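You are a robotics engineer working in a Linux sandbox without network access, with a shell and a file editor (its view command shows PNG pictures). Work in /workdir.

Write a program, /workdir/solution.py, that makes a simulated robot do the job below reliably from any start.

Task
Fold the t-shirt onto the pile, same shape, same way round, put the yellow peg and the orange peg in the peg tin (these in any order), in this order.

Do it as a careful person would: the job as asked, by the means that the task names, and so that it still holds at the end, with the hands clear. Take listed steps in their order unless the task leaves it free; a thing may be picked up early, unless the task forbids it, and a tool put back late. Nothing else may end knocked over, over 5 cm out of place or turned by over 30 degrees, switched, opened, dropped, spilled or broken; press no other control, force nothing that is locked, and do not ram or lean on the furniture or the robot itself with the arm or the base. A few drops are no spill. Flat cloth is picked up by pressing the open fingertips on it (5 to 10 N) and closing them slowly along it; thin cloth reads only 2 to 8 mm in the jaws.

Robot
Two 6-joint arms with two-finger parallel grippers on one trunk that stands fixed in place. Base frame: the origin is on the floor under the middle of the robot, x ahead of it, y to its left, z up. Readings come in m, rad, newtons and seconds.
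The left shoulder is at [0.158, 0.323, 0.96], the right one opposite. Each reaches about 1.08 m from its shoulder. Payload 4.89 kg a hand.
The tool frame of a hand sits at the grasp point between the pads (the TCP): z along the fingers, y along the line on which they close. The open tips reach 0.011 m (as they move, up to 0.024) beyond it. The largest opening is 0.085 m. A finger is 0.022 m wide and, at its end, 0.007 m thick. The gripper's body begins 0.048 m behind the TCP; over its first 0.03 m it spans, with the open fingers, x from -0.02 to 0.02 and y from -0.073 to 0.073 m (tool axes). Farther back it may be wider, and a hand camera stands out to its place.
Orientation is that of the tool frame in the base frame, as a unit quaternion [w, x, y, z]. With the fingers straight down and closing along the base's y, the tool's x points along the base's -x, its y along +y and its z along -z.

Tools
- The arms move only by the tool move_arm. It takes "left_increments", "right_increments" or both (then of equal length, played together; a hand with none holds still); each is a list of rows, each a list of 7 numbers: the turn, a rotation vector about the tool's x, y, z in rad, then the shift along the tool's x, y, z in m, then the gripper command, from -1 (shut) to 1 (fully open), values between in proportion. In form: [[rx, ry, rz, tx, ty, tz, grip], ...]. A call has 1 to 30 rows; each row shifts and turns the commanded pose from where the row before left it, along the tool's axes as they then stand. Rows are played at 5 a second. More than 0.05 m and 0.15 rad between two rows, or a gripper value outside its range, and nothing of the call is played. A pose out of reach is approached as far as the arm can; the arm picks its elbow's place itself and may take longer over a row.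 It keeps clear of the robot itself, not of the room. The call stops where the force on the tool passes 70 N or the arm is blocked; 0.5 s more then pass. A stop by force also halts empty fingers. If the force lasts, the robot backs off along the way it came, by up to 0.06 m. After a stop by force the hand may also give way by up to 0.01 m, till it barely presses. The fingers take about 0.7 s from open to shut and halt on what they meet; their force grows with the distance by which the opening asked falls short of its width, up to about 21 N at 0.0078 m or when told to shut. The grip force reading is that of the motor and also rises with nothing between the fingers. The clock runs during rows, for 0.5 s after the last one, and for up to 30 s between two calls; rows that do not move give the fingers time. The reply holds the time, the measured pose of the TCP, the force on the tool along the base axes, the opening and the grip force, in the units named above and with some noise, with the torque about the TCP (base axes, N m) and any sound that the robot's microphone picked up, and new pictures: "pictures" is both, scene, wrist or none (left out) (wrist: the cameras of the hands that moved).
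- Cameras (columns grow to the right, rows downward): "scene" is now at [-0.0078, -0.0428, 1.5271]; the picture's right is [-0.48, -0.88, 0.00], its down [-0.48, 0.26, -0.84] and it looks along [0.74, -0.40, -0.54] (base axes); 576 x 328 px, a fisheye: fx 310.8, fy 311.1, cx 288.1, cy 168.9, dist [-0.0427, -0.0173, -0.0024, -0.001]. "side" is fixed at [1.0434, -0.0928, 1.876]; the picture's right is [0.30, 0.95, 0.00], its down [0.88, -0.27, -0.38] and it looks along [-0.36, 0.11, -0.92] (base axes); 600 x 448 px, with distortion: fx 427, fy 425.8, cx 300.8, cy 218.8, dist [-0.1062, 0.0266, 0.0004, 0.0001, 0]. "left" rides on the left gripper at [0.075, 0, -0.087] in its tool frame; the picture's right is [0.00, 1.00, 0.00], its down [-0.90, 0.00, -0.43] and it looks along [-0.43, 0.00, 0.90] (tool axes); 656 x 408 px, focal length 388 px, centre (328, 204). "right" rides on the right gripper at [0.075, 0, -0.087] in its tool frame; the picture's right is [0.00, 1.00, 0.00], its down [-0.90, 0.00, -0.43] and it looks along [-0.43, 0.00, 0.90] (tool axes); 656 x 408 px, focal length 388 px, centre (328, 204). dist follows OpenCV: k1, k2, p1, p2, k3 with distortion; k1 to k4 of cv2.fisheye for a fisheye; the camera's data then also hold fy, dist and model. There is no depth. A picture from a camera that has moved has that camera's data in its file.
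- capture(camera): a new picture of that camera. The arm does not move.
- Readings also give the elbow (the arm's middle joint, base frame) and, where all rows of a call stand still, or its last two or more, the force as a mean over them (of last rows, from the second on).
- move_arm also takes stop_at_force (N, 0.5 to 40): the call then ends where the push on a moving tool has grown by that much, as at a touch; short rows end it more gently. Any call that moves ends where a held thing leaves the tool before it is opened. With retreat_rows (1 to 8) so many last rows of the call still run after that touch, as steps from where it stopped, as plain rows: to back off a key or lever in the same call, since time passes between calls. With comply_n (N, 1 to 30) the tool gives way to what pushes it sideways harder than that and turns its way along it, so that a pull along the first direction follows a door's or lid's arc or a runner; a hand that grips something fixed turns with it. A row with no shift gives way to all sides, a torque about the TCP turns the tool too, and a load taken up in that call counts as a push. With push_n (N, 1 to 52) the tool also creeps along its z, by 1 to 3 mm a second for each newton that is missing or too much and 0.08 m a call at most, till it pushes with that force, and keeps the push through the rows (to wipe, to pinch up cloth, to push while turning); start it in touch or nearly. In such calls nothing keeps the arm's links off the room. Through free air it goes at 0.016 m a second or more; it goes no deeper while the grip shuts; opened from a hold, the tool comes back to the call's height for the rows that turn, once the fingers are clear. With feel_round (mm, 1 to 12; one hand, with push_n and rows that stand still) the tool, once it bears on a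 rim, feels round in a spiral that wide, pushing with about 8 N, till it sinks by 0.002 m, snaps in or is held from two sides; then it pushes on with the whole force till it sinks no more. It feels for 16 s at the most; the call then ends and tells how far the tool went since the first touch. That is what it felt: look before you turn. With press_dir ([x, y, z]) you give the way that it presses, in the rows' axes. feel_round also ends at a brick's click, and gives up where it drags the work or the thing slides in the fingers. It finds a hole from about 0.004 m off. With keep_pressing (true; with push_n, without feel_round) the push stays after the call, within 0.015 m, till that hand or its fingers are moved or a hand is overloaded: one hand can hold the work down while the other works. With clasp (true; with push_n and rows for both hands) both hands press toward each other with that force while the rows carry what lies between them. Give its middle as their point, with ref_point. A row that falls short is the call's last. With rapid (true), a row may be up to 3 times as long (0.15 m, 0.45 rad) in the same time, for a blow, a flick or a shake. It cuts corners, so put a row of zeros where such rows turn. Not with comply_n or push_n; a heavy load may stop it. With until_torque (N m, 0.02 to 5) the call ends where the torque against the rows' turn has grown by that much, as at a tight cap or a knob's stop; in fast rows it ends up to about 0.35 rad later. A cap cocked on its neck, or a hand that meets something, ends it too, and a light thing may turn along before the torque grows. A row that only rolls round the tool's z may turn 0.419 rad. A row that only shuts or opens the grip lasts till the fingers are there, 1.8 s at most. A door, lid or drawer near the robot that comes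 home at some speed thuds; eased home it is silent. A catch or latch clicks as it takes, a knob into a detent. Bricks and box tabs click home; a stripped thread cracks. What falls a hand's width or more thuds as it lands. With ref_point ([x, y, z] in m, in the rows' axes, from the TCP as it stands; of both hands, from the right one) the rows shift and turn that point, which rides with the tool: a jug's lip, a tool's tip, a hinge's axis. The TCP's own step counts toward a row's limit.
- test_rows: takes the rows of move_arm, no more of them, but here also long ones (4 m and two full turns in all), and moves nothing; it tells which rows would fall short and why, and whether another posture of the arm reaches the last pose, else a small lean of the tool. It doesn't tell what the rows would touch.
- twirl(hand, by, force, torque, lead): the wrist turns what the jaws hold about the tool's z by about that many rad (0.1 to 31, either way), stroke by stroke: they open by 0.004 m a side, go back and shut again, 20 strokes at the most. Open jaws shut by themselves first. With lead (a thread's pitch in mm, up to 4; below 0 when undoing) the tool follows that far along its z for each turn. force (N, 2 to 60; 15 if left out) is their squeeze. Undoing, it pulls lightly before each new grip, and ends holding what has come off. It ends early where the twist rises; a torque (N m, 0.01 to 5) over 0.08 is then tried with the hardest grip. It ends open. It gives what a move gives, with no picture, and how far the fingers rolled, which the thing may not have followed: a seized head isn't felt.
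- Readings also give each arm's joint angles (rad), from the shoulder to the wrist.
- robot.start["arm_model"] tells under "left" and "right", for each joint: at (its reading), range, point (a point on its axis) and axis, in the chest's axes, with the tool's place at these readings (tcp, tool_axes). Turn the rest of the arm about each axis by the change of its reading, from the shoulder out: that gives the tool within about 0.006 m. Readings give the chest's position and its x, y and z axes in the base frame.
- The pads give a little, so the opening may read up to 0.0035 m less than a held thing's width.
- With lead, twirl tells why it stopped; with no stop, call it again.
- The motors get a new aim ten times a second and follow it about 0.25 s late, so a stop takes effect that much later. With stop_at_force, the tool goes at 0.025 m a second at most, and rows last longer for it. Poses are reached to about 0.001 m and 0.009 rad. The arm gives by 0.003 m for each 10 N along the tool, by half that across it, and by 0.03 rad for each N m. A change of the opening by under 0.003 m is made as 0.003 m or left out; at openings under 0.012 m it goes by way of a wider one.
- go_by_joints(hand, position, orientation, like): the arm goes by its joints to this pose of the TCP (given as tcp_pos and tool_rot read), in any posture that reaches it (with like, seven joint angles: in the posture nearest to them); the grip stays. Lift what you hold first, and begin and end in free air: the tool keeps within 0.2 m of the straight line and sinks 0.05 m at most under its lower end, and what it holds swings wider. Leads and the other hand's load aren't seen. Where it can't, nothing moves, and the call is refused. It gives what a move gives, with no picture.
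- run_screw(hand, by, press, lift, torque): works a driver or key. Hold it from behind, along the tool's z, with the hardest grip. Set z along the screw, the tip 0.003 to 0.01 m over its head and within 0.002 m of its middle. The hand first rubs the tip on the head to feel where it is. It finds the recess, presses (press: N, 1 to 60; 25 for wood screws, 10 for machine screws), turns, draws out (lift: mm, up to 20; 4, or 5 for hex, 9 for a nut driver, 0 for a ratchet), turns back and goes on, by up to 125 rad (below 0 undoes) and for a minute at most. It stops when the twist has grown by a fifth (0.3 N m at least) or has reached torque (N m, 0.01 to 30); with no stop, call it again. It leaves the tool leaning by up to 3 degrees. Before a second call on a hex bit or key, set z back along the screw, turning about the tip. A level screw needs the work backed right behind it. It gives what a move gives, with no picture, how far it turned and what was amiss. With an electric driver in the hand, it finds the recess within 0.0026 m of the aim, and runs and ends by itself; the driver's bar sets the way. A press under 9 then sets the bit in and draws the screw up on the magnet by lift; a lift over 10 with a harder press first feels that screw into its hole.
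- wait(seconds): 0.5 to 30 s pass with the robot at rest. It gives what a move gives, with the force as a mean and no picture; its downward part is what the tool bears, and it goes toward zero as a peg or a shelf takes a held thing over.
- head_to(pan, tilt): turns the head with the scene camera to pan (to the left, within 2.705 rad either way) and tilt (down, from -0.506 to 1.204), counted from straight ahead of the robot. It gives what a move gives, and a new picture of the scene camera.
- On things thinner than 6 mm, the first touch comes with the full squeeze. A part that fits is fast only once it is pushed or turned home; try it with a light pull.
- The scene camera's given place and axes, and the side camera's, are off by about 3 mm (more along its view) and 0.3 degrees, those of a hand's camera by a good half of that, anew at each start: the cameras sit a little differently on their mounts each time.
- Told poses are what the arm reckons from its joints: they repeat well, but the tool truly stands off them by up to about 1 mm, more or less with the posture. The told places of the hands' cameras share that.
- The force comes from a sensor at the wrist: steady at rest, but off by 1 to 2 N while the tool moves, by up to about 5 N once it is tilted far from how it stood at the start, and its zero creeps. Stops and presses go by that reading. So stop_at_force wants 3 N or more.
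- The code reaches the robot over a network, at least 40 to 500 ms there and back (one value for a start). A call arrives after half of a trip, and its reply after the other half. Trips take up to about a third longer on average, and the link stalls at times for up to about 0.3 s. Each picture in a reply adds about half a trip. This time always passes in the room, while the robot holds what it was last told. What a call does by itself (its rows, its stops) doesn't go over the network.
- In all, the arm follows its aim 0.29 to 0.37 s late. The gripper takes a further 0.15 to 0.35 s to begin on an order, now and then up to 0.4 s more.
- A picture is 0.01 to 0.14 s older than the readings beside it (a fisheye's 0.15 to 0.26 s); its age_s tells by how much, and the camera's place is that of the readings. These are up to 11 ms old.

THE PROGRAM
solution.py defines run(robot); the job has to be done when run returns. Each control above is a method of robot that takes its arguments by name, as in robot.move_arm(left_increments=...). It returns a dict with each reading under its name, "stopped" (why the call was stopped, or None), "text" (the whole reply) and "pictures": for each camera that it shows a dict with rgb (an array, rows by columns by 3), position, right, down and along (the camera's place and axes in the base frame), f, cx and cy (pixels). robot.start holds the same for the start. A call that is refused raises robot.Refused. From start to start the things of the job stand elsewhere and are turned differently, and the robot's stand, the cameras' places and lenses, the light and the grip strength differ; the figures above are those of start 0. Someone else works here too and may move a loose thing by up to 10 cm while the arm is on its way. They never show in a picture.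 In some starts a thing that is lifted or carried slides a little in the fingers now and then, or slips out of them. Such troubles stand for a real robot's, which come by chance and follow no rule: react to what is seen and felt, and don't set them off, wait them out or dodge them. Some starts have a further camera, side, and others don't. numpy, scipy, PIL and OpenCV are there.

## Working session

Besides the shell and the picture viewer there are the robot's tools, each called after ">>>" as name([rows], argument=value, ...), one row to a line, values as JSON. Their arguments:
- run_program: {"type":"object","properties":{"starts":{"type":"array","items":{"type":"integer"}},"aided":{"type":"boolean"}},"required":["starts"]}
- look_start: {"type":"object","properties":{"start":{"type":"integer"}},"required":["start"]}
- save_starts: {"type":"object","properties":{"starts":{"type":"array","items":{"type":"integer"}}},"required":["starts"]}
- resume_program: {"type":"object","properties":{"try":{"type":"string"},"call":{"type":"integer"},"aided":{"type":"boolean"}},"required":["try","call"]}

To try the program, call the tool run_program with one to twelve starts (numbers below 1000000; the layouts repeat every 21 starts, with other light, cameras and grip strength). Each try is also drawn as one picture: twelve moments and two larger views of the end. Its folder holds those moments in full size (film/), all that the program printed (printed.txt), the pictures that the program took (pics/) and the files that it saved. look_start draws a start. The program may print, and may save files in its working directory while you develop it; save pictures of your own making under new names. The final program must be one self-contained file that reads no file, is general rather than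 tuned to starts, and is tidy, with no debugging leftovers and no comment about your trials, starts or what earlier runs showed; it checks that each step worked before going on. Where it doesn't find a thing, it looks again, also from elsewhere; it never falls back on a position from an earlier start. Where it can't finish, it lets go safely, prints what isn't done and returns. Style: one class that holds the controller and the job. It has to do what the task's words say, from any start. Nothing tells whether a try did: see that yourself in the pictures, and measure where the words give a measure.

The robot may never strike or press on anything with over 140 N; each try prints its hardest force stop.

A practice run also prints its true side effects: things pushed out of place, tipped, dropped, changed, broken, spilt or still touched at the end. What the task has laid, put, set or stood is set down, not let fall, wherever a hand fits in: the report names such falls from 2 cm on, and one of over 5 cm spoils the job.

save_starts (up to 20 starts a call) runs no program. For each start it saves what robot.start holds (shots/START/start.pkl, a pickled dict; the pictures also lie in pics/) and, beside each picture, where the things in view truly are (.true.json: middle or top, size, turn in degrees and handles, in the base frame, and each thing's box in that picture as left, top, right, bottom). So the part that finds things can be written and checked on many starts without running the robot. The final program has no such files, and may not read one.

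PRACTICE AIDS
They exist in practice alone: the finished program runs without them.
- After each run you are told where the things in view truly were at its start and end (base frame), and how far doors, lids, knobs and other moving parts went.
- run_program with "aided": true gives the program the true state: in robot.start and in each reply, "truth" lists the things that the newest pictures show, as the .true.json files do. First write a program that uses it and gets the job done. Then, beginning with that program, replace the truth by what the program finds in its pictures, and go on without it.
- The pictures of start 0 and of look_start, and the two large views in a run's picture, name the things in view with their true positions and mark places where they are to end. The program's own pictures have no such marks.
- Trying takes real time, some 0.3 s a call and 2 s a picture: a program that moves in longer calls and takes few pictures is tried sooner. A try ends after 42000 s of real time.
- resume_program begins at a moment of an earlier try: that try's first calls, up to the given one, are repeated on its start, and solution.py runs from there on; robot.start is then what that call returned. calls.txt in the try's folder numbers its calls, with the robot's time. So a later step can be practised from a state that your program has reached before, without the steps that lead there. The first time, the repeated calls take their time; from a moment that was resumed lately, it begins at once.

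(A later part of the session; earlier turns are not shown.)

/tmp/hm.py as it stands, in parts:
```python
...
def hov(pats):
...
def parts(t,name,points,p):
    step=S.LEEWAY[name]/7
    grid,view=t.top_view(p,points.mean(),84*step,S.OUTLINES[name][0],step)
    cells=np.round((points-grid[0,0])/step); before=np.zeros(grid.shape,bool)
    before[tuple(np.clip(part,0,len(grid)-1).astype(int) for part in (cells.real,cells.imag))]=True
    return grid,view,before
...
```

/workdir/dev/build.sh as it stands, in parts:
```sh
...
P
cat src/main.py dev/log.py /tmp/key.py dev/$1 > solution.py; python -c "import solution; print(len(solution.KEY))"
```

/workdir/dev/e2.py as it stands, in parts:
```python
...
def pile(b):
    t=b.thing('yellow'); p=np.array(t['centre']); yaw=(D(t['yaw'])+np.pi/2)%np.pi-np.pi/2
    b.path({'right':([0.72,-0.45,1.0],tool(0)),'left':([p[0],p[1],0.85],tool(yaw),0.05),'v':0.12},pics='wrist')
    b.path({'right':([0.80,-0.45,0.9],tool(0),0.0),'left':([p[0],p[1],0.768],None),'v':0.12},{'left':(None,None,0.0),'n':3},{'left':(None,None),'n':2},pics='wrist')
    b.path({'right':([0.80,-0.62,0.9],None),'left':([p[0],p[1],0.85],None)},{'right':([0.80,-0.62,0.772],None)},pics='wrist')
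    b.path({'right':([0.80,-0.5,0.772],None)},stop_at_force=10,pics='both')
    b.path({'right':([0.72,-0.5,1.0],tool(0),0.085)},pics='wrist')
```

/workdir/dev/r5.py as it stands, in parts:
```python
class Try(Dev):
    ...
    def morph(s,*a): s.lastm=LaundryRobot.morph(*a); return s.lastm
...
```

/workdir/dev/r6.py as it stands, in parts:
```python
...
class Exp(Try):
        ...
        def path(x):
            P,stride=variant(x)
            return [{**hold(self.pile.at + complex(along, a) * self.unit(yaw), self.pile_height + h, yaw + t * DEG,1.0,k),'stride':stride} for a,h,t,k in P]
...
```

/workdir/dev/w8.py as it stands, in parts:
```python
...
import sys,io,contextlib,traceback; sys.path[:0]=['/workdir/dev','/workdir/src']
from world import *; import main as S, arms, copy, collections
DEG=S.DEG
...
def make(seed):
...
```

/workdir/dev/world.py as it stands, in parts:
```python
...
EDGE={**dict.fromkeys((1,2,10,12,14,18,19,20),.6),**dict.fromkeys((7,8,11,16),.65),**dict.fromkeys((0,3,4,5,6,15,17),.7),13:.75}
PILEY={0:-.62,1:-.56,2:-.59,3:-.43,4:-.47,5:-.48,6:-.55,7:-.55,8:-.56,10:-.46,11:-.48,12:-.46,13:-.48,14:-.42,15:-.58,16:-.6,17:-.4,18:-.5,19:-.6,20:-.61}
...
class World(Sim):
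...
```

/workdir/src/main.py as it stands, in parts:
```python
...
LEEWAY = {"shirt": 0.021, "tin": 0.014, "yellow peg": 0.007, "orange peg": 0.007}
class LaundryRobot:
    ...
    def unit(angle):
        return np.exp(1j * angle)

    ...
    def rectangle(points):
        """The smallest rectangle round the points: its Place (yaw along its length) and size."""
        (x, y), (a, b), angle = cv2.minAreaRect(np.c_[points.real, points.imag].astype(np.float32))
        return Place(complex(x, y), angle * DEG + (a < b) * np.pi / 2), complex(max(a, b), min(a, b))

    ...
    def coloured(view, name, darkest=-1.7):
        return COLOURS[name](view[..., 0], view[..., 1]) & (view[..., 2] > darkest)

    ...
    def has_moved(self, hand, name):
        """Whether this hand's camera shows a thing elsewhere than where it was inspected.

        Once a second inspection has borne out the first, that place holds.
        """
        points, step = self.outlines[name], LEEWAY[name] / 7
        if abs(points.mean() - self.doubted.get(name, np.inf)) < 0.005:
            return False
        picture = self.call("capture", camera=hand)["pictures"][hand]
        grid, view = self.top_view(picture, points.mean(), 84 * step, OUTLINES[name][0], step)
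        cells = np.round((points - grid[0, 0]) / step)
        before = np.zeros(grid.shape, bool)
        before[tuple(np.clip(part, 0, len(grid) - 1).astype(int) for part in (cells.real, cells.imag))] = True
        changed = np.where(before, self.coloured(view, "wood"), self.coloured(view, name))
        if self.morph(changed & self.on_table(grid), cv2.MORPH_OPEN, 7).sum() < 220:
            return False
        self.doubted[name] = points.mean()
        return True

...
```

View /workdir/v/s.png

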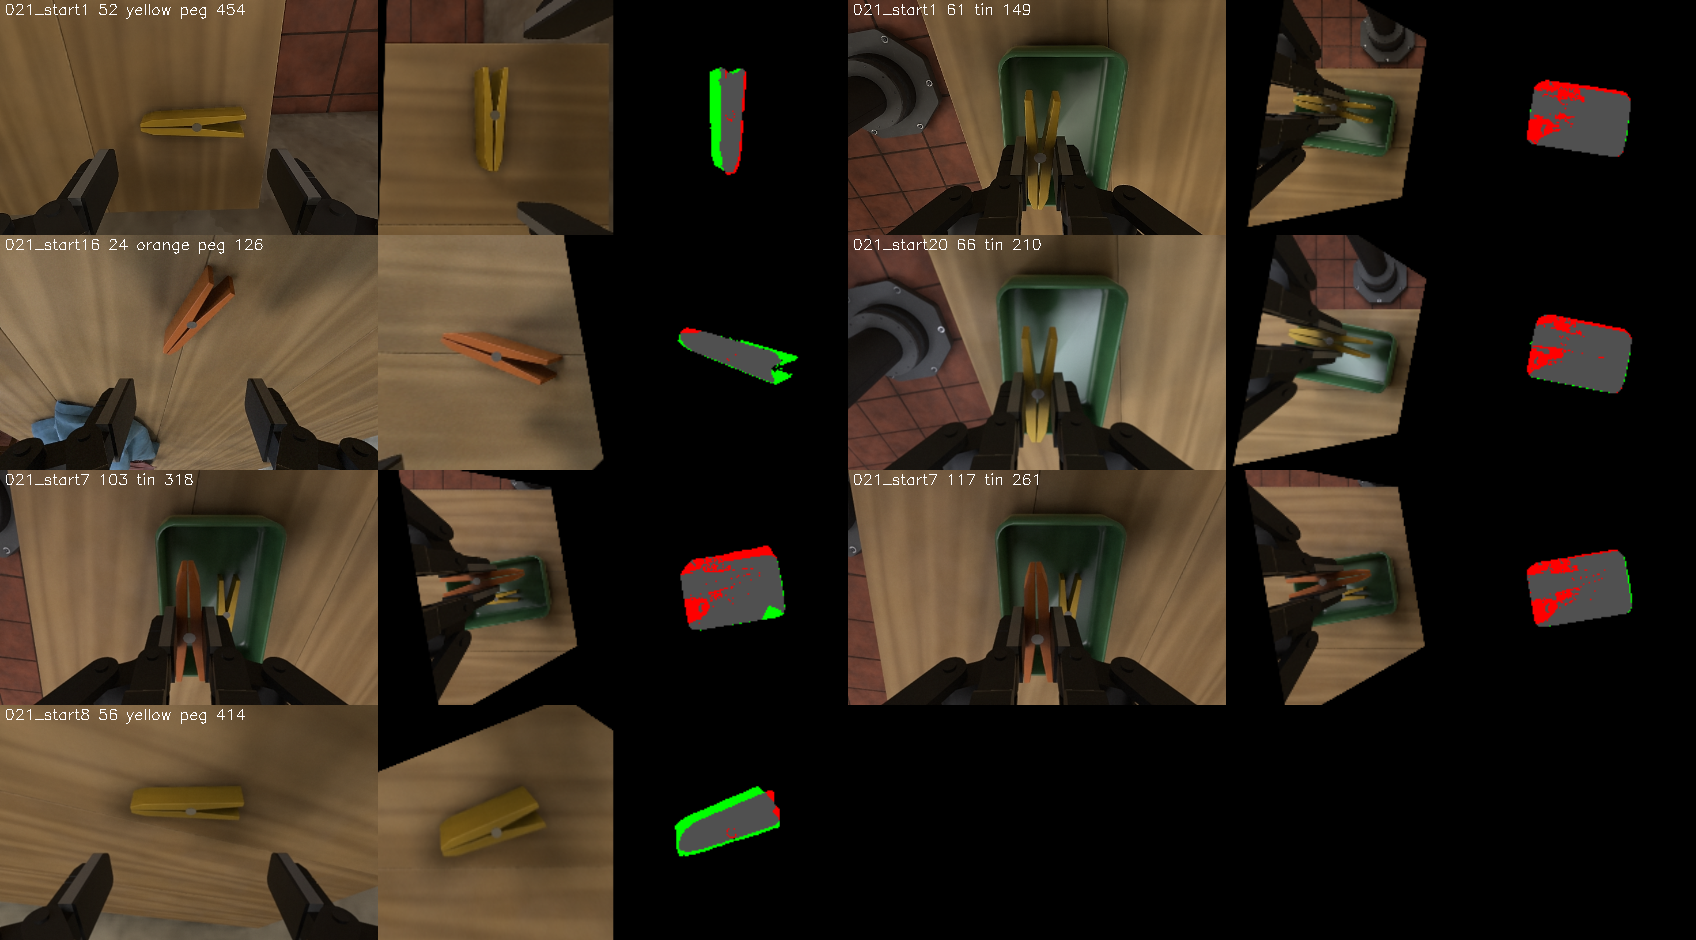

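```bash
cd /workdir; cat > /tmp/hm2.py <<'E'
import sys; sys.path.insert(0,'/tmp')
from hm import *
import collections,pickle
C=[(d,n,t,name,pts,p) for d,n,t,name,pts,o,p,c in hov(['021_*'])]
C=[(d,n,t,name,pts,p,t.origin,t.inward) for d,n,t,name,pts,p in C]
def score(t,name,pts,p,dark):
    grid,view,before=parts(t,name,pts,p)
    ch=np.where(before,t.coloured(view,'wood',dark),t.coloured(view,name))
    return int(t.morph(ch&(grid.real>0),cv2.MORPH_OPEN,7).sum())
O={(d,n):o for d,n,t,name,pts,o,p,c in hov(['021_*'])}
for dark,lp in((-1.7,.007),(-0.9,.008),(-0.75,.009),(-0.6,.01)):
    S.LEEWAY['yellow peg']=S.LEEWAY['orange peg']=lp; R=collections.defaultdict(list)
    for d,n,t,name,pts,p,_,_ in C:
        k=name[-3:]; yaw=t.rectangle(pts)[0].yaw
        R[k,'0'].append(score(t,name,pts,p,dark))
        if O[d,n]: R[k,'fault'].append(score(t,name,pts+O[d,n]*t.unit(yaw),p,dark)); R[k,'0'].pop(); continue
        for off in ((0.012j,0.016j,0.025,0.1,0.1j) if k=='peg' else (0.02j,0.03j,0.03,0.1,0.1j)):
            R[k,str(off)]+=[score(t,name,pts+g*off*t.unit(yaw),p,dark) for g in(1,-1)]
    print(dark,lp)
    for k,v in R.items(): v=np.sort(v); print('  ',k,len(v),v[-5:] if k[1]=='0' else v[:5],'alarm %.2f'%(v>=220).mean())
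E
python /tmp/hm2.py
```

```text
-1.7 0.007
   ('peg', '0') 57 [ 58  65  98 411 452] alarm 0.04
   ('peg', '0.012j') 114 [337 384 404 443 505] alarm 1.00
   ('peg', '0.016j') 114 [430 694 700 805 828] alarm 1.00
   ('peg', '0.025') 114 [169 183 202 208 227] alarm 0.96
   ('peg', '0.1') 114 [ 40 107 161 163 165] alarm 0.87
   ('peg', '0.1j') 114 [0 0 0 0 0] alarm 0.93
   ('tin', '0') 48 [107 154 177 255 285] alarm 0.04
   ('tin', '0.02j') 96 [428 452 452 532 532] alarm 1.00
   ('tin', '0.03j') 96 [686 747 786 840 842] alarm 1.00
   ('tin', '0.03') 96 [47 49 58 60 76] alarm 0.77
   ('tin', '0.1') 96 [397 565 615 617 643] alarm 1.00
   ('tin', '0.1j') 96 [1004 1022 1043 1133 1221] alarm 1.00
   ('peg', 'fault') 8 [ 205  287  631  982 1086] alarm 0.88
   ('tin', 'fault') 15 [ 168  356  805 1528 1660] alarm 0.93
-0.9 0.008
   ('peg', '0') 57 [  0  33  51  66 290] alarm 0.02
   ('peg', '0.012j') 114 [208 234 235 296 325] alarm 0.99
   ('peg', '0.016j') 114 [230 431 528 535 544] alarm 1.00
   ('peg', '0.025') 114 [ 79  80 149 158 158] alarm 0.71
   ('peg', '0.1') 114 [  0  33  81 128 129] alarm 0.85
   ('peg', '0.1j') 114 [  0   0  44 129 267] alarm 0.96
   ('tin', '0') 48 [  0   0   0   0 137] alarm 0.00
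   ('tin', '0.02j') 96 [393 428 452 452 532] alarm 1.00
   ('tin', '0.03j') 96 [686 714 786 840 841] alarm 1.00
   ('tin', '0.03') 96 [47 49 58 60 76] alarm 0.77
   ('tin', '0.1') 96 [397 565 615 617 643] alarm 1.00
   ('tin', '0.1j') 96 [1004 1022 1043 1133 1221] alarm 1.00
   ('peg', 'fault') 8 [125 220 394 756 975] alarm 0.88
   ('tin', 'fault') 15 [ 140  356  805 1478 1637] alarm 0.93
-0.75 0.009
   ('peg', '0') 57 [ 0  0  0  0 33] alarm 0.00
   ('peg', '0.012j') 114 [  0 121 156 159 164] alarm 0.92
   ('peg', '0.016j') 114 [164 212 305 334 366] alarm 0.98
   ('peg', '0.025') 114 [  0  80  81  98 114] alarm 0.48
   ('peg', '0.1') 114 [ 0  0 67 89 98] alarm 0.77
   ('peg', '0.1j') 114 [  0 102 175 204 209] alarm 0.96
   ('tin', '0') 48 [  0   0   0   0 137] alarm 0.00
   ('tin', '0.02j') 96 [393 428 436 452 532] alarm 1.00
   ('tin', '0.03j') 96 [686 698 786 838 841] alarm 1.00
   ('tin', '0.03') 96 [40 49 58 60 76] alarm 0.74
   ('tin', '0.1') 96 [397 565 580 615 617] alarm 1.00
   ('tin', '0.1j') 96 [1004 1022 1043 1133 1221] alarm 1.00
   ('peg', 'fault') 8 [ 82 268 272 587 772] alarm 0.88
   ('tin', 'fault') 15 [ 140  356  790 1452 1603] alarm 0.93
-0.6 0.01
   ('peg', '0') 57 [0 0 0 0 0] alarm 0.00
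   ('peg', '0.012j') 114 [ 0  0  0 33 33] alarm 0.70
   ('peg', '0.016j') 114 [134 139 216 241 242] alarm 0.97
   ('peg', '0.025') 114 [ 0  0 60 69 78] alarm 0.39
   ('peg', '0.1') 114 [ 0 38 76 79 82] alarm 0.75
   ('peg', '0.1j') 114 [  0  33  96 126 133] alarm 0.93
   ('tin', '0') 48 [  0   0   0   0 137] alarm 0.00
   ('tin', '0.02j') 96 [361 393 426 439 503] alarm 1.00
   ('tin', '0.03j') 96 [551 682 786 794 832] alarm 1.00
   ('tin', '0.03') 96 [40 49 58 60 76] alarm 0.73
   ('tin', '0.1') 96 [397 536 565 585 598] alarm 1.00
   ('tin', '0.1j') 96 [1004 1022 1043 1133 1221] alarm 1.00
   ('peg', 'fault') 8 [ 61 212 220 408 471] alarm 0.75
   ('tin', 'fault') 15 [ 133  356  748 1410 1432] alarm 0.93
```

```bash
cd /workdir; python - <<'E'
p='src/main.py'; s=open(p).read()
a='changed = np.where(before, self.coloured(view, "wood"), self.coloured(view, name))'
assert s.count(a)==1
s=s.replace(a,'changed = np.where(before, self.coloured(view, "wood", -0.9), self.coloured(view, name))')
open(p,'w').write(s)
E
awk 'length>120' src/main.py; python -m pyflakes src/main.py 2>&1 | head; timeout 400 python dev/w8.py 10 40 | cut -c1-230; cp src/main.py src/main_022.py; cp src/main.py solution.py; grep -nE 'open\(|pickle|imwrite|truth|print\(' solution.py; python - <<'E'
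for n in (4+21*50,6+21*333,8+21*4100,10+21*27,12+21*15000,14+21*902,16+21*31000,18+21*77,20+21*2222,9+21*640,13+21*40404,13+21*18): print(n,n%21,end=' | ')
E
```

```text
python3.13: No module named pyflakes
10 edge 0.65 heap 0.22-0.32j pile 0.19 -0.61 -21 | pushes 5 pile off 10 0 tin 1 pegs 23 290 t 189  Not done: putting the orange peg in the tin, as the orange peg is out of reach.
11 edge 0.65 heap 0.16-0.31j pile 0.26 -0.60 -22 | pushes 4 pile off 7 -0 tin 1 pegs 24 22 t 208  
12 edge 0.65 heap 0.19-0.24j pile 0.27 -0.50 -19 | pushes 4 pile off 6 0 tin 0 pegs 23 22 t 163  
13 edge 0.65 heap 0.19-0.26j pile 0.26 -0.55 -19 | pushes 4 pile off 6 0 tin 1 pegs 23 22 t 205  
14 edge 0.6 heap 0.21-0.11j pile 0.27 -0.43 25 | pushes 7 pile off 5 1 tin 0 pegs 23 22 t 184  
15 edge 0.65 heap 0.18-0.25j pile 0.19 -0.51 -12 | pushes 6 pile off 7 1 tin 1 pegs 24 22 t 218  
16 edge 0.6 heap 0.16-0.20j pile 0.25 -0.47 2 | pushes 6 pile off 8 0 tin 0 pegs 23 23 t 179  
17 edge 0.75 heap 0.20-0.35j pile 0.23 -0.58 -19 | pushes 0 pile off 0 0 tin 4 pegs 281 441 t 80 {'reach moved_with_it<carryl': -0.041, 'reach carry<move_pegl': -0.036, 'reach feel<carryl': -0.041, 'lean feel<carryl': 76, 'lean ca
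Not done: putting the yellow peg in the tin, which comes after the folding.
Not done: putting the orange peg in the tin, which comes after the folding.
18 edge 0.6 heap 0.18-0.30j pile 0.20 -0.61 4 | pushes 6 pile off 10 1 tin 1 pegs 24 22 t 205  
19 edge 0.7 heap 0.20-0.20j pile 0.24 -0.52 10 | pushes 7 pile off 7 0 tin 0 pegs 24 276 t 282  Not done: putting the orange peg in the tin, as the orange peg is not in the tin.
20 edge 0.6 heap 0.23-0.25j pile 0.21 -0.55 -7 | pushes 6 pile off 12 1 tin 0 pegs 23 23 t 221  
21 edge 0.6 heap 0.17-0.15j pile 0.25 -0.44 3 | pushes 6 pile off 10 0 tin 1 pegs 23 23 t 204  
22 edge 0.65 heap 0.19-0.14j pile 0.18 -0.42 25 | pushes 8 pile off 9 1 tin 0 pegs 24 21 t 207  
23 edge 0.7 heap 0.23-0.13j pile 0.24 -0.46 -0 | pushes 7 pile off 8 0 tin 0 pegs 23 23 t 224  
24 edge 0.7 heap 0.17-0.22j pile 0.27 -0.55 -11 | pushes 8 pile off 7 2 tin 1 pegs 22 22 t 230  
25 edge 0.6 heap 0.20-0.21j pile 0.25 -0.48 -5 | pushes 6 pile off 9 0 tin 1 pegs 22 23 t 207  
26 edge 0.7 heap 0.20-0.29j pile 0.26 -0.56 24 | pushes 11 pile off 4 -0 tin 2 pegs 23 23 t 274  
27 edge 0.6 heap 0.17-0.28j pile 0.20 -0.62 17 | pushes 6 pile off 12 1 tin 1 pegs 23 22 t 196  
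28 edge 0.6 heap 0.22-0.09j pile 0.24 -0.39 19 | pushes 9 pile off 7 0 tin 0 pegs 23 23 t 185  
29 edge 0.65 heap 0.19-0.10j pile 0.19 -0.37 13 | pushes 8 pile off 8 0 tin 0 pegs 23 22 t 191  
30 edge 0.6 heap 0.17-0.24j pile 0.23 -0.57 22 | pushes 6 pile off 11 1 tin 1 pegs 23 22 t 204  
31 edge 0.6 heap 0.21-0.22j pile 0.21 -0.54 29 | pushes 6 pile off 11 2 tin 1 pegs 23 24 t 209  
32 edge 0.7 heap 0.17-0.19j pile 0.23 -0.52 -8 | pushes 5 pile off 9 3 tin 1 pegs 23 22 t 218  
33 edge 0.6 heap 0.22-0.14j pile 0.20 -0.40 2 | pushes 8 pile off 7 0 tin 0 pegs 22 22 t 188  
34 edge 0.6 heap 0.18-0.12j pile 0.24 -0.41 17 | pushes 8 pile off 8 1 tin 0 pegs 22 23 t 186  
35 edge 0.6 heap 0.23-0.24j pile 0.27 -0.48 -30 | pushes 4 pile off 6 0 tin 0 pegs 22 23 t 165  
36 edge 0.65 heap 0.22-0.25j pile 0.21 -0.56 1 | pushes 6 pile off 8 -0 tin 0 pegs 23 23 t 213  
37 edge 0.6 heap 0.19-0.24j pile 0.23 -0.48 11 | pushes 6 pile off 9 0 tin 0 pegs 23 23 t 180  
38 edge 0.6 heap 0.20-0.14j pile 0.25 -0.44 -27 | pushes 4 pile off 4 2 tin 0 pegs 23 22 t 159  
39 edge 0.7 heap 0.20-0.23j pile 0.27 -0.56 -23 | pushes 14 pile off 6 -0 tin 0 pegs 274 175 t 223  Not done: folding the t-shirt onto the pile, as the pile would not go where it should.
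Not done: putting the yellow peg in the tin, which comes after the folding.
Not done: putting the orange peg in the tin, which comes after the folding.
1145:            print("Not done: the t-shirt is on the pile, but does not look neatly folded.")
1168:            print(f"Not done: {what}, as {trouble}.")
1181:                print(f"Not done: putting the {name} in the tin, which comes after the folding.")
1054 4 | 6999 6 | 86108 8 | 577 10 | 315012 12 | 18956 14 | 651016 16 | 1635 18 | 46682 20 | 13449 9 | 848497 13 | 391 13 | 
```

```bash
cd /workdir; mkdir -p /tmp/old; cp src/main_019.py /tmp/old/main.py; sed -e "s#^from world import \*;#sys.path.insert(0,'/tmp/old'); import main; from world import *;#" dev/w8.py > /tmp/w8old.py; for n in 10 17 19 39; do python /tmp/w8old.py $n $((n+1)) | cut -c1-220 | head -1; done; python - <<'E'
import sys; sys.path[:0]=['/workdir/dev','/workdir/src']; sys.argv=['x','0','0']
exec(open('/workdir/dev/w8.py').read())
for seed in (10,19,39):
    r=make(seed); print(seed,r.edge0,{k:(np.round(p,2),round(abs(p-(0.158+0.323j)),3)) for k,(p,a) in r.o.items()},np.round(r.pile,2), abs(complex(*r.pile[:2])-(0.158-0.323j)))
print([ (n, round(max(min(abs(p-s) for s in (0.158+0.323j,0.158-0.323j)) for p,a in World(n).o.values()),3), round(abs(complex(EDGE[n]+0.22,PILEY[n])-(0.158-0.323j)),2)) for n in EDGE])
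E
```

```text
10 edge 0.65 heap 0.22-0.32j pile 0.19 -0.61 -21 | pushes 5 pile off 10 0 tin 1 pegs 23 290 t 180  Not done: putting the pegs in the tin, as the orange peg is out of reach.
17 edge 0.75 heap 0.20-0.35j pile 0.23 -0.58 -19 | pushes 0 pile off 0 0 tin 4 pegs 281 441 t 71 {'reach moved_with_it<carryl': -0.041, 'reach feel<carryl': -0.041, 'lean feel<carryl': 76, 'reach carry<move_pegl': -0.036
19 edge 0.7 heap 0.20-0.20j pile 0.24 -0.52 10 | pushes 0 pile off 0 0 tin 0 pegs 210 276 t 24  Not done: folding the t-shirt onto the pile, as the orange peg is out of reach.
39 edge 0.7 heap 0.20-0.23j pile 0.27 -0.56 -23 | pushes 0 pile off 0 0 tin 0 pegs 274 175 t 26  Not done: folding the t-shirt onto the pile, as the orange peg is out of reach.
10 0.65 {'tin': (np.complex128(0.8+0.01j), 0.716), 'yellow': (np.complex128(0.77+0.24j), 0.623), 'orange': (np.complex128(1.07+0.12j), 0.934)} [ 0.84 -0.61 -0.36] 0.7398978850541887
19 0.7 {'tin': (np.complex128(0.81+0.24j), 0.658), 'yellow': (np.complex128(0.96+0.26j), 0.804), 'orange': (np.complex128(1.07+0.14j), 0.928)} [ 0.94 -0.52  0.17] 0.8047221149210524
39 0.7 {'tin': (np.complex128(0.9+0.15j), 0.761), 'yellow': (np.complex128(0.91+0.35j), 0.754), 'orange': (np.complex128(1.06+0.21j), 0.913)} [ 0.97 -0.56 -0.4 ] 0.8469314130387656
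[(1, 0.892, 0.7), (2, 0.774, 0.71), (10, 0.736, 0.68), (12, 0.716, 0.68), (14, 0.717, 0.67), (18, 0.806, 0.69), (19, 0.814, 0.72), (20, 0.806, 0.72), (7, 0.911, 0.75), (8, 0.886, 0.75), (11, 0.824, 0.73), (16, 0.83, 0.76), (0, 0.902, 0.82), (3, 0.746, 0.77), (4, 0.772, 0.78), (5, 0.786, 0.78), (6, 0.804, 0.8), (15, 0.931, 0.8), (17, 0.795, 0.77), (13, 0.79, 0.83)]
```

>>> run_program(starts=[1054,6999,86108,577,315012,18956,651016,1635,46682,13449,848497,391])

```text
start 1054: the program ran to its end; ended at 350 s after 157 calls; force stops 0; side effects: none; picture: runs/022_start1054/film.png
truly, at the start (base frame, m): sky blue t-shirt middle [0.882, -0.155, 0.766], its own corners (two of the hem, then the upper outer ends) [[0.901, -0.158, 0.741], [0.856, -0.109, 0.741], [0.827, -0.078, 0.745], [0.962, -0.214, 0.741]], the middle of its top edge [0.858, -0.043, 0.741], 24% lying open; yellow peg middle [0.904, 0.123, 0.748], turned -146.0 degrees; peg tin top [0.795, 0.307, 0.744], turned -81.0 degrees; orange peg middle [0.907, 0.32, 0.748], turned 172.0 degrees; peg tin middle [0.795, 0.307, 0.76], turned -81.0 degrees
truly, at the end (base frame, m): sky blue t-shirt middle [0.875, -0.455, 0.794], its own corners (two of the hem, then the upper outer ends) [[0.985, -0.418, 0.783], [0.952, -0.489, 0.783], [0.891, -0.416, 0.795], [0.928, -0.465, 0.787]], the middle of its top edge [0.98, -0.466, 0.783], 29% lying open; yellow peg middle [0.812, 0.287, 0.752], turned 94.0 degrees; peg tin top [0.793, 0.306, 0.744], turned -81.0 degrees; orange peg middle [0.775, 0.315, 0.752], turned 99.0 degrees

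start 6999: the program ran to its end; ended at 363 s after 162 calls; force stops 0; side effects: none; picture: runs/022_start6999/film.png
truly, at the start (base frame, m): sky blue t-shirt middle [0.893, -0.232, 0.766], its own corners (two of the hem, then the upper outer ends) [[0.908, -0.243, 0.741], [0.888, -0.179, 0.741], [0.874, -0.139, 0.745], [0.941, -0.318, 0.741]], the middle of its top edge [0.917, -0.12, 0.741], 24% lying open; yellow peg middle [0.871, 0.316, 0.748], turned -164.0 degrees; peg tin top [0.92, 0.065, 0.744], turned 58.0 degrees; orange peg middle [0.918, 0.223, 0.748], turned -165.0 degrees
truly, at the end (base frame, m): sky blue t-shirt middle [0.944, -0.535, 0.794], its own corners (two of the hem, then the upper outer ends) [[1.056, -0.553, 0.783], [1.001, -0.589, 0.783], [0.971, -0.512, 0.794], [0.976, -0.571, 0.782]], the middle of its top edge [1.037, -0.588, 0.789], 28% lying open; yellow peg middle [0.91, 0.097, 0.752], turned -125.0 degrees; peg tin top [0.917, 0.07, 0.744], turned 59.0 degrees; orange peg middle [0.918, 0.051, 0.752], turned -120.0 degrees

start 86108: the program ran to its end; ended at 324 s after 159 calls; force stops 0; side effects: none; picture: runs/022_start86108/film.png
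truly, at the start (base frame, m): sky blue t-shirt middle [0.823, -0.233, 0.766], its own corners (two of the hem, then the upper outer ends) [[0.838, -0.245, 0.741], [0.825, -0.179, 0.741], [0.817, -0.138, 0.745], [0.861, -0.324, 0.741]], the middle of its top edge [0.861, -0.124, 0.741], 24% lying open; yellow peg middle [1.036, 0.203, 0.748], turned -70.0 degrees; peg tin top [0.734, 0.174, 0.744], turned -71.0 degrees; orange peg middle [0.881, 0.199, 0.748], turned -99.0 degrees; peg tin middle [0.734, 0.174, 0.76], turned -71.0 degrees
truly, at the end (base frame, m): sky blue t-shirt middle [0.817, -0.557, 0.796], its own corners (two of the hem, then the upper outer ends) [[0.93, -0.549, 0.787], [0.887, -0.659, 0.794], [0.835, -0.561, 0.794], [0.846, -0.58, 0.783]], the middle of its top edge [0.933, -0.561, 0.786], 29% lying open; yellow peg middle [0.75, 0.156, 0.752], turned -80.0 degrees; peg tin top [0.725, 0.169, 0.744], turned -71.0 degrees; orange peg middle [0.708, 0.16, 0.752], turned -71.0 degrees

start 577: the program ran to its end; ended at 257 s after 128 calls; force stops 0; side effects: none; picture: runs/022_start577/film.png
truly, at the start (base frame, m): sky blue t-shirt middle [0.789, -0.157, 0.766], its own corners (two of the hem, then the upper outer ends) [[0.807, -0.162, 0.741], [0.768, -0.107, 0.741], [0.743, -0.073, 0.745], [0.861, -0.224, 0.741]], the middle of its top edge [0.778, -0.042, 0.741], 24% lying open; yellow peg middle [0.849, 0.513, 0.748], turned 48.0 degrees; peg tin top [0.76, 0.382, 0.744], turned -78.0 degrees; orange peg middle [0.893, 0.292, 0.748], turned 161.0 degrees; peg tin middle [0.76, 0.382, 0.76], turned -78.0 degrees
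truly, at the end (base frame, m): sky blue t-shirt middle [0.81, -0.451, 0.794], its own corners (two of the hem, then the upper outer ends) [[0.905, -0.386, 0.785], [0.897, -0.457, 0.783], [0.821, -0.431, 0.79], [0.861, -0.462, 0.782]], the middle of its top edge [0.915, -0.396, 0.79], 28% lying open; yellow peg middle [0.777, 0.369, 0.752], turned -88.0 degrees; peg tin top [0.758, 0.382, 0.744], turned -77.0 degrees; orange peg middle [0.737, 0.395, 0.752], turned 105.0 degrees; peg tin middle [0.758, 0.382, 0.76], turned -77.0 degrees

start 315012: the program ran to its end; ended at 329 s after 160 calls; force stops 0; side effects: none; picture: runs/022_start315012/film.png
truly, at the start (base frame, m): sky blue t-shirt middle [0.783, -0.139, 0.766], its own corners (two of the hem, then the upper outer ends) [[0.801, -0.146, 0.741], [0.768, -0.088, 0.741], [0.746, -0.052, 0.745], [0.848, -0.214, 0.741]], the middle of its top edge [0.784, -0.024, 0.741], 24% lying open; yellow peg middle [0.731, 0.366, 0.748], turned -41.0 degrees; peg tin top [0.687, 0.21, 0.744], turned -71.0 degrees; orange peg middle [0.869, 0.238, 0.748], turned -43.0 degrees; peg tin middle [0.687, 0.21, 0.76], turned -71.0 degrees
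truly, at the end (base frame, m): sky blue t-shirt middle [0.811, -0.417, 0.794], its own corners (two of the hem, then the upper outer ends) [[0.923, -0.417, 0.783], [0.887, -0.474, 0.783], [0.837, -0.398, 0.793], [0.843, -0.452, 0.782]], the middle of its top edge [0.924, -0.448, 0.787], 29% lying open; yellow peg middle [0.708, 0.198, 0.752], turned -78.0 degrees; peg tin top [0.685, 0.209, 0.744], turned -71.0 degrees; orange peg middle [0.666, 0.221, 0.752], turned -72.0 degrees; peg tin middle [0.685, 0.209, 0.76], turned -71.0 degrees

start 18956: the program ran to its end; ended at 304 s after 151 calls; force stops 0; side effects: none; picture: runs/022_start18956/film.png
truly, at the start (base frame, m): sky blue t-shirt middle [0.793, -0.143, 0.766], its own corners (two of the hem, then the upper outer ends) [[0.808, -0.155, 0.741], [0.796, -0.089, 0.741], [0.787, -0.048, 0.745], [0.83, -0.234, 0.741]], the middle of its top edge [0.832, -0.035, 0.741], 24% lying open; yellow peg middle [0.696, 0.407, 0.748], turned 144.0 degrees; peg tin top [0.817, 0.15, 0.744], turned 33.0 degrees; orange peg middle [0.875, 0.329, 0.748], turned 111.0 degrees; peg tin middle [0.817, 0.15, 0.76], turned 33.0 degrees
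truly, at the end (base frame, m): sky blue t-shirt middle [0.783, -0.44, 0.794], its own corners (two of the hem, then the upper outer ends) [[0.857, -0.348, 0.783], [0.876, -0.433, 0.783], [0.784, -0.403, 0.793], [0.832, -0.435, 0.782]], the middle of its top edge [0.882, -0.393, 0.788], 29% lying open; yellow peg middle [0.827, 0.174, 0.752], turned -151.0 degrees; peg tin top [0.819, 0.149, 0.744], turned 33.0 degrees; orange peg middle [0.813, 0.128, 0.752], turned -146.0 degrees; folded red t-shirt middle [0.785, -0.432, 0.771], turned -61.0 degrees; folded white t-shirt middle [0.789, -0.433, 0.75], turned -62.0 degrees

start 651016: the program ran to its end; ended at 309 s after 157 calls; force stops 0; side effects: none; picture: runs/022_start651016/film.png
truly, at the start (base frame, m): sky blue t-shirt middle [0.844, -0.356, 0.766], its own corners (two of the hem, then the upper outer ends) [[0.862, -0.362, 0.741], [0.826, -0.306, 0.741], [0.802, -0.271, 0.745], [0.913, -0.427, 0.741]], the middle of its top edge [0.839, -0.241, 0.741], 24% lying open; yellow peg middle [0.901, 0.2, 0.748], turned 66.0 degrees; peg tin top [0.74, 0.153, 0.744], turned -103.0 degrees; orange peg middle [0.935, -0.03, 0.748], turned -109.0 degrees; folded red t-shirt middle [0.834, -0.604, 0.771], turned -70.0 degrees; folded white t-shirt middle [0.837, -0.61, 0.75], turned -73.0 degrees
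truly, at the end (base frame, m): sky blue t-shirt middle [0.824, -0.598, 0.795], its own corners (two of the hem, then the upper outer ends) [[0.923, -0.559, 0.788], [0.92, -0.638, 0.783], [0.821, -0.565, 0.793], [0.895, -0.601, 0.783]], the middle of its top edge [0.934, -0.582, 0.783], 27% lying open; yellow peg middle [0.729, 0.176, 0.752], turned -107.0 degrees; peg tin top [0.741, 0.153, 0.744], turned -103.0 degrees; orange peg middle [0.75, 0.134, 0.752], turned -104.0 degrees

start 1635: the program ran to its end; ended at 302 s after 139 calls; force stops 0; side effects: none; picture: runs/022_start1635/film.png
truly, at the start (base frame, m): sky blue t-shirt middle [0.787, -0.228, 0.766], its own corners (two of the hem, then the upper outer ends) [[0.805, -0.233, 0.741], [0.768, -0.178, 0.741], [0.743, -0.144, 0.745], [0.858, -0.296, 0.741]], the middle of its top edge [0.779, -0.113, 0.741], 24% lying open; yellow peg middle [0.7, 0.164, 0.748], turned -75.0 degrees; peg tin top [0.809, 0.134, 0.744], turned -69.0 degrees; orange peg middle [0.964, 0.346, 0.748], turned -103.0 degrees; peg tin middle [0.809, 0.134, 0.76], turned -69.0 degrees
truly, at the end (base frame, m): sky blue t-shirt middle [0.851, -0.464, 0.798], its own corners (two of the hem, then the upper outer ends) [[0.949, -0.464, 0.783], [0.923, -0.524, 0.783], [0.876, -0.451, 0.797], [0.891, -0.477, 0.783]], the middle of its top edge [0.95, -0.477, 0.794], 27% lying open; yellow peg middle [0.831, 0.124, 0.752], turned -76.0 degrees; peg tin top [0.808, 0.134, 0.744], turned -69.0 degrees; orange peg middle [0.79, 0.143, 0.752], turned 112.0 degrees

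start 46682: the program ran to its end; ended at 299 s after 147 calls; force stops 0; side effects: none; picture: runs/022_start46682/film.png
truly, at the start (base frame, m): sky blue t-shirt middle [0.777, -0.291, 0.766], its own corners (two of the hem, then the upper outer ends) [[0.791, -0.303, 0.741], [0.78, -0.237, 0.741], [0.772, -0.196, 0.745], [0.813, -0.383, 0.741]], the middle of its top edge [0.817, -0.183, 0.741], 24% lying open; yellow peg middle [0.96, 0.243, 0.748], turned -17.0 degrees; peg tin top [0.682, 0.173, 0.744], turned -102.0 degrees; orange peg middle [0.895, 0.039, 0.748], turned 66.0 degrees; peg tin middle [0.682, 0.173, 0.76], turned -102.0 degrees
truly, at the end (base frame, m): sky blue t-shirt middle [0.836, -0.596, 0.794], its own corners (two of the hem, then the upper outer ends) [[0.951, -0.554, 0.784], [0.927, -0.623, 0.783], [0.85, -0.557, 0.791], [0.884, -0.607, 0.782]], the middle of its top edge [0.947, -0.58, 0.795], 27% lying open; yellow peg middle [0.659, 0.196, 0.752], turned -105.0 degrees; peg tin top [0.674, 0.175, 0.744], turned -101.0 degrees; orange peg middle [0.682, 0.153, 0.752], turned -101.0 degrees; peg tin middle [0.674, 0.175, 0.76], turned -101.0 degrees

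start 13449: the program ran to its end; ended at 338 s after 151 calls; force stops 0; side effects: none; picture: runs/022_start13449/film.png
truly, at the start (base frame, m): sky blue t-shirt middle [0.554, -0.524, 0.766], its own corners (two of the hem, then the upper outer ends) [[0.566, -0.539, 0.741], [0.568, -0.473, 0.741], [0.568, -0.43, 0.745], [0.571, -0.622, 0.741]], the middle of its top edge [0.615, -0.427, 0.741], 24% lying open; yellow peg middle [1.036, -0.305, 0.748], turned -161.0 degrees; peg tin top [0.706, -0.243, 0.744], turned -132.0 degrees; orange peg middle [0.709, -0.406, 0.748], turned 11.0 degrees; peg tin middle [0.706, -0.243, 0.76], turned -132.0 degrees
truly, at the end (base frame, m): sky blue t-shirt middle [0.331, -0.783, 0.795], its own corners (two of the hem, then the upper outer ends) [[0.409, -0.886, 0.784], [0.319, -0.876, 0.784], [0.354, -0.777, 0.79], [0.321, -0.844, 0.785]], the middle of its top edge [0.354, -0.887, 0.791], 27% lying open; yellow peg middle [0.711, -0.271, 0.752], turned -139.0 degrees; peg tin top [0.708, -0.245, 0.744], turned -132.0 degrees; orange peg middle [0.711, -0.224, 0.752], turned 47.0 degrees; folded red t-shirt middle [0.326, -0.793, 0.771], turned -162.0 degrees; folded white t-shirt middle [0.326, -0.793, 0.75], turned -163.0 degrees

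start 848497: the program ran to its end; ended at 487 s after 212 calls; force stops 0; side effects: none; picture: runs/022_start848497/film.png
truly, at the start (base frame, m): sky blue t-shirt middle [0.953, -0.149, 0.766], its own corners (two of the hem, then the upper outer ends) [[0.97, -0.156, 0.741], [0.938, -0.098, 0.741], [0.916, -0.062, 0.745], [1.017, -0.224, 0.741]], the middle of its top edge [0.955, -0.034, 0.741], 24% lying open; yellow peg middle [0.931, 0.486, 0.748], turned -154.0 degrees; peg tin top [0.912, 0.183, 0.744], turned -112.0 degrees; orange peg middle [0.876, 0.344, 0.748], turned -80.0 degrees
truly, at the end (base frame, m): sky blue t-shirt middle [0.929, -0.475, 0.795], its own corners (two of the hem, then the upper outer ends) [[1.032, -0.432, 0.784], [1.007, -0.494, 0.783], [0.951, -0.432, 0.792], [0.977, -0.492, 0.782]], the middle of its top edge [1.03, -0.472, 0.783], 28% lying open; yellow peg middle [0.906, 0.207, 0.752], turned -115.0 degrees; peg tin top [0.914, 0.182, 0.744], turned -112.0 degrees; orange peg middle [0.921, 0.162, 0.752], turned -114.0 degrees

start 391: the program ran to its end; ended at 446 s after 206 calls; force stops 0; side effects: none; picture: runs/022_start391/film.png
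truly, at the start (base frame, m): sky blue t-shirt middle [0.953, -0.149, 0.766], its own corners (two of the hem, then the upper outer ends) [[0.97, -0.156, 0.741], [0.938, -0.098, 0.741], [0.916, -0.062, 0.745], [1.017, -0.224, 0.741]], the middle of its top edge [0.955, -0.034, 0.741], 24% lying open; yellow peg middle [0.931, 0.486, 0.748], turned -154.0 degrees; peg tin top [0.912, 0.183, 0.744], turned -112.0 degrees; orange peg middle [0.876, 0.344, 0.748], turned -80.0 degrees
truly, at the end (base frame, m): sky blue t-shirt middle [0.921, -0.477, 0.794], its own corners (two of the hem, then the upper outer ends) [[1.034, -0.433, 0.783], [1.007, -0.504, 0.783], [0.934, -0.438, 0.79], [0.974, -0.504, 0.782]], the middle of its top edge [1.031, -0.47, 0.783], 27% lying open; yellow peg middle [0.902, 0.208, 0.752], turned -115.0 degrees; peg tin top [0.911, 0.183, 0.744], turned -112.0 degrees; orange peg middle [0.917, 0.163, 0.752], turned 69.0 degrees
```

```bash
cd /workdir; cmp solution.py src/main.py && echo same; for d in runs/022_*; do echo "$d: $(cat $d/printed.txt | tr '\n' ' ' | cut -c1-200)"; done; cat dev/fin.py; python dev/fin.py 022
```

```text
same
runs/022_start1054: 
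runs/022_start13449: 
runs/022_start1635: 
runs/022_start18956: 
runs/022_start315012: 
runs/022_start391: 
runs/022_start46682: 
runs/022_start577: 
runs/022_start651016: 
runs/022_start6999: 
runs/022_start848497: 
runs/022_start86108: 
"""fin.py batch: measure the packet against the pile from the program's own pictures (no logs needed)"""
import sys,glob,re; sys.path[:0]=['/workdir/dev','/workdir/src']
import numpy as np, cv2, main as S
from cam import load, onplane; from pv import view; from sheet import sheet
class T(S.LaundryRobot):
    def __init__(s): s.table_z=0.74; s.places={}; s.origin=0j; s.inward=1+0j
def pic(f): return {k:np.array(v) if isinstance(v,list) else v for k,v in load(f).items()}
first=[];last=[];A=[]
print(' '*8,*[f'{s:>5}' for s in 'xmin xmax ymin ymax len wid px py fill pileL pileW'.split()])
for d in sorted(glob.glob(f'/workdir/runs/{sys.argv[1]}_*'),key=lambda d:int(d.split('start')[1])):
    t=T(); n=d.split('start')[1]; piles=[]; packs=[]
    for f in sorted(glob.glob(d+'/pics/*_right.png')+glob.glob(d+'/pics/*_left.png'))[2:]:
        p=pic(f); c=onplane(p,[[328,190]],0.77)[0]; c=complex(c[0],c[1])
        g,v=t.top_view(p,c,0.25,0.03,0.0015)
        r=t.patches(t.morph(t.morph(t.coloured(v,'pile'),cv2.MORPH_CLOSE,5),cv2.MORPH_OPEN,5))
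        b=t.patches(t.morph(t.coloured(v,'shirt'),cv2.MORPH_OPEN,5))
        for q in r[:2]:
            if 0.036<q.sum()*0.0015**2<0.05 and abs(g[q].mean()-c)<0.1: piles.append((f,t.rectangle(g[q]),g[q]))
        if b and f.endswith('right.png') and piles:
            pl,size=t.rectangle(g[b[0]])
            if 0.034<b[0].sum()*0.0015**2<0.062 and size.real<0.3 and size.imag>0.18 and abs(pl.at-c)<0.08 and (packs or abs(pl.at-piles[-1][1][0].at)<0.06): packs.append((f,len(piles)))
    if not packs: print(n,'no packet'); continue
    f,k=packs[0]; (at,yaw),size=piles[k-1][1]; loc=(piles[k-1][2]-at)/t.unit(yaw); mid=loc.real[abs(loc.imag)<0.02]
    yaw+=0 if mid.max()+mid.min()<0 else np.pi
    p=pic(f); g,v=t.top_view(p,at,0.2,0.055,0.001); cl=t.patches(t.morph(t.coloured(v,'shirt'),cv2.MORPH_OPEN,5))[0]
    L=(g[cl]-at)/t.unit(yaw)*1000; D=((g[t.print_in(v,cl)]-at)/t.unit(yaw)*1000).mean(); _,sz=t.rectangle(L)
    row=[L.real.min(),L.real.max(),L.imag.min(),L.imag.max(),np.ptp(L.real),np.ptp(L.imag),D.real,D.imag,100*len(L)/sz.real/sz.imag,size.real*1000,size.imag*1000]; A.append(row)
    print(f'{n:>8}',*[f'{x:5.0f}' for x in row],piles[k-1][0][-13:-4],f[-13:-4],packs[-1][0][-13:-4])
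    im=view(f,(at,t.unit(yaw)),0.0009,0.797,0.17); cv2.putText(im,n,(3,14),0,0.5,(0,255,0),1); first.append(im)
    im=cv2.imread(packs[-1][0]); im=cv2.resize(im,None,fx=0.575,fy=0.575); cv2.putText(im,n,(3,14),0,0.5,(0,255,0),1)
    tin=cv2.resize(cv2.imread(sorted(glob.glob(d+'/pics/*_right.png')+glob.glob(d+'/pics/*_left.png'))[-1]),None,fx=0.575,fy=0.575); last.append(np.vstack([im,tin]))
print('    mean',*[f'{x:5.0f}' for x in np.mean(A,0)])
import shutil
sheet(last,cols=4); shutil.copy('/workdir/v/s.png','/workdir/v/last.png'); sheet(first,cols=4)
          xmin  xmax  ymin  ymax   len   wid    px    py  fill pileL pileW
     391  -114   115  -102    93   229   195   -42     6    89   219   185 154_right 169_right 196_right
     577  -119   116   -98   100   236   198   -41    22    88   218   185 071_right 104_right 123_right
    1054  -119   125  -100    99   245   198   -36    -5    87   217   185 115_right 131_right 145_right
    1635  -112   114   -91   118   227   209   -47    16    86   218   187 097_right 113_right 122_right
    6999  -120   121  -101    95   241   196   -37    10    89   217   186 115_right 147_right 151_right
   13449  -110   112   -96   109   222   205   -49    21    86   218   186 112_right 128_right 137_right
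   18956  -114   117  -102    96   231   198   -42    -3    89   217   184 101_right 117_right 135_right
   46682  -118   109   -98    96   227   194   -46    11    87   216   184 096_right 112_right 131_right
   86108  -121   105  -111   109   226   220   -58    14    85   219   185 096_right 113_right 127_right
  315012  -115   117  -102   100   232   202   -43     2    88   218   185 102_right 134_right 148_right
  651016  -118   123   -92   107   241   198   -39    14    86   218   185 109_right 126_right 144_right
848497 no packet
    mean  -116   116   -99   102   232   201   -43    10    87   218   185
```

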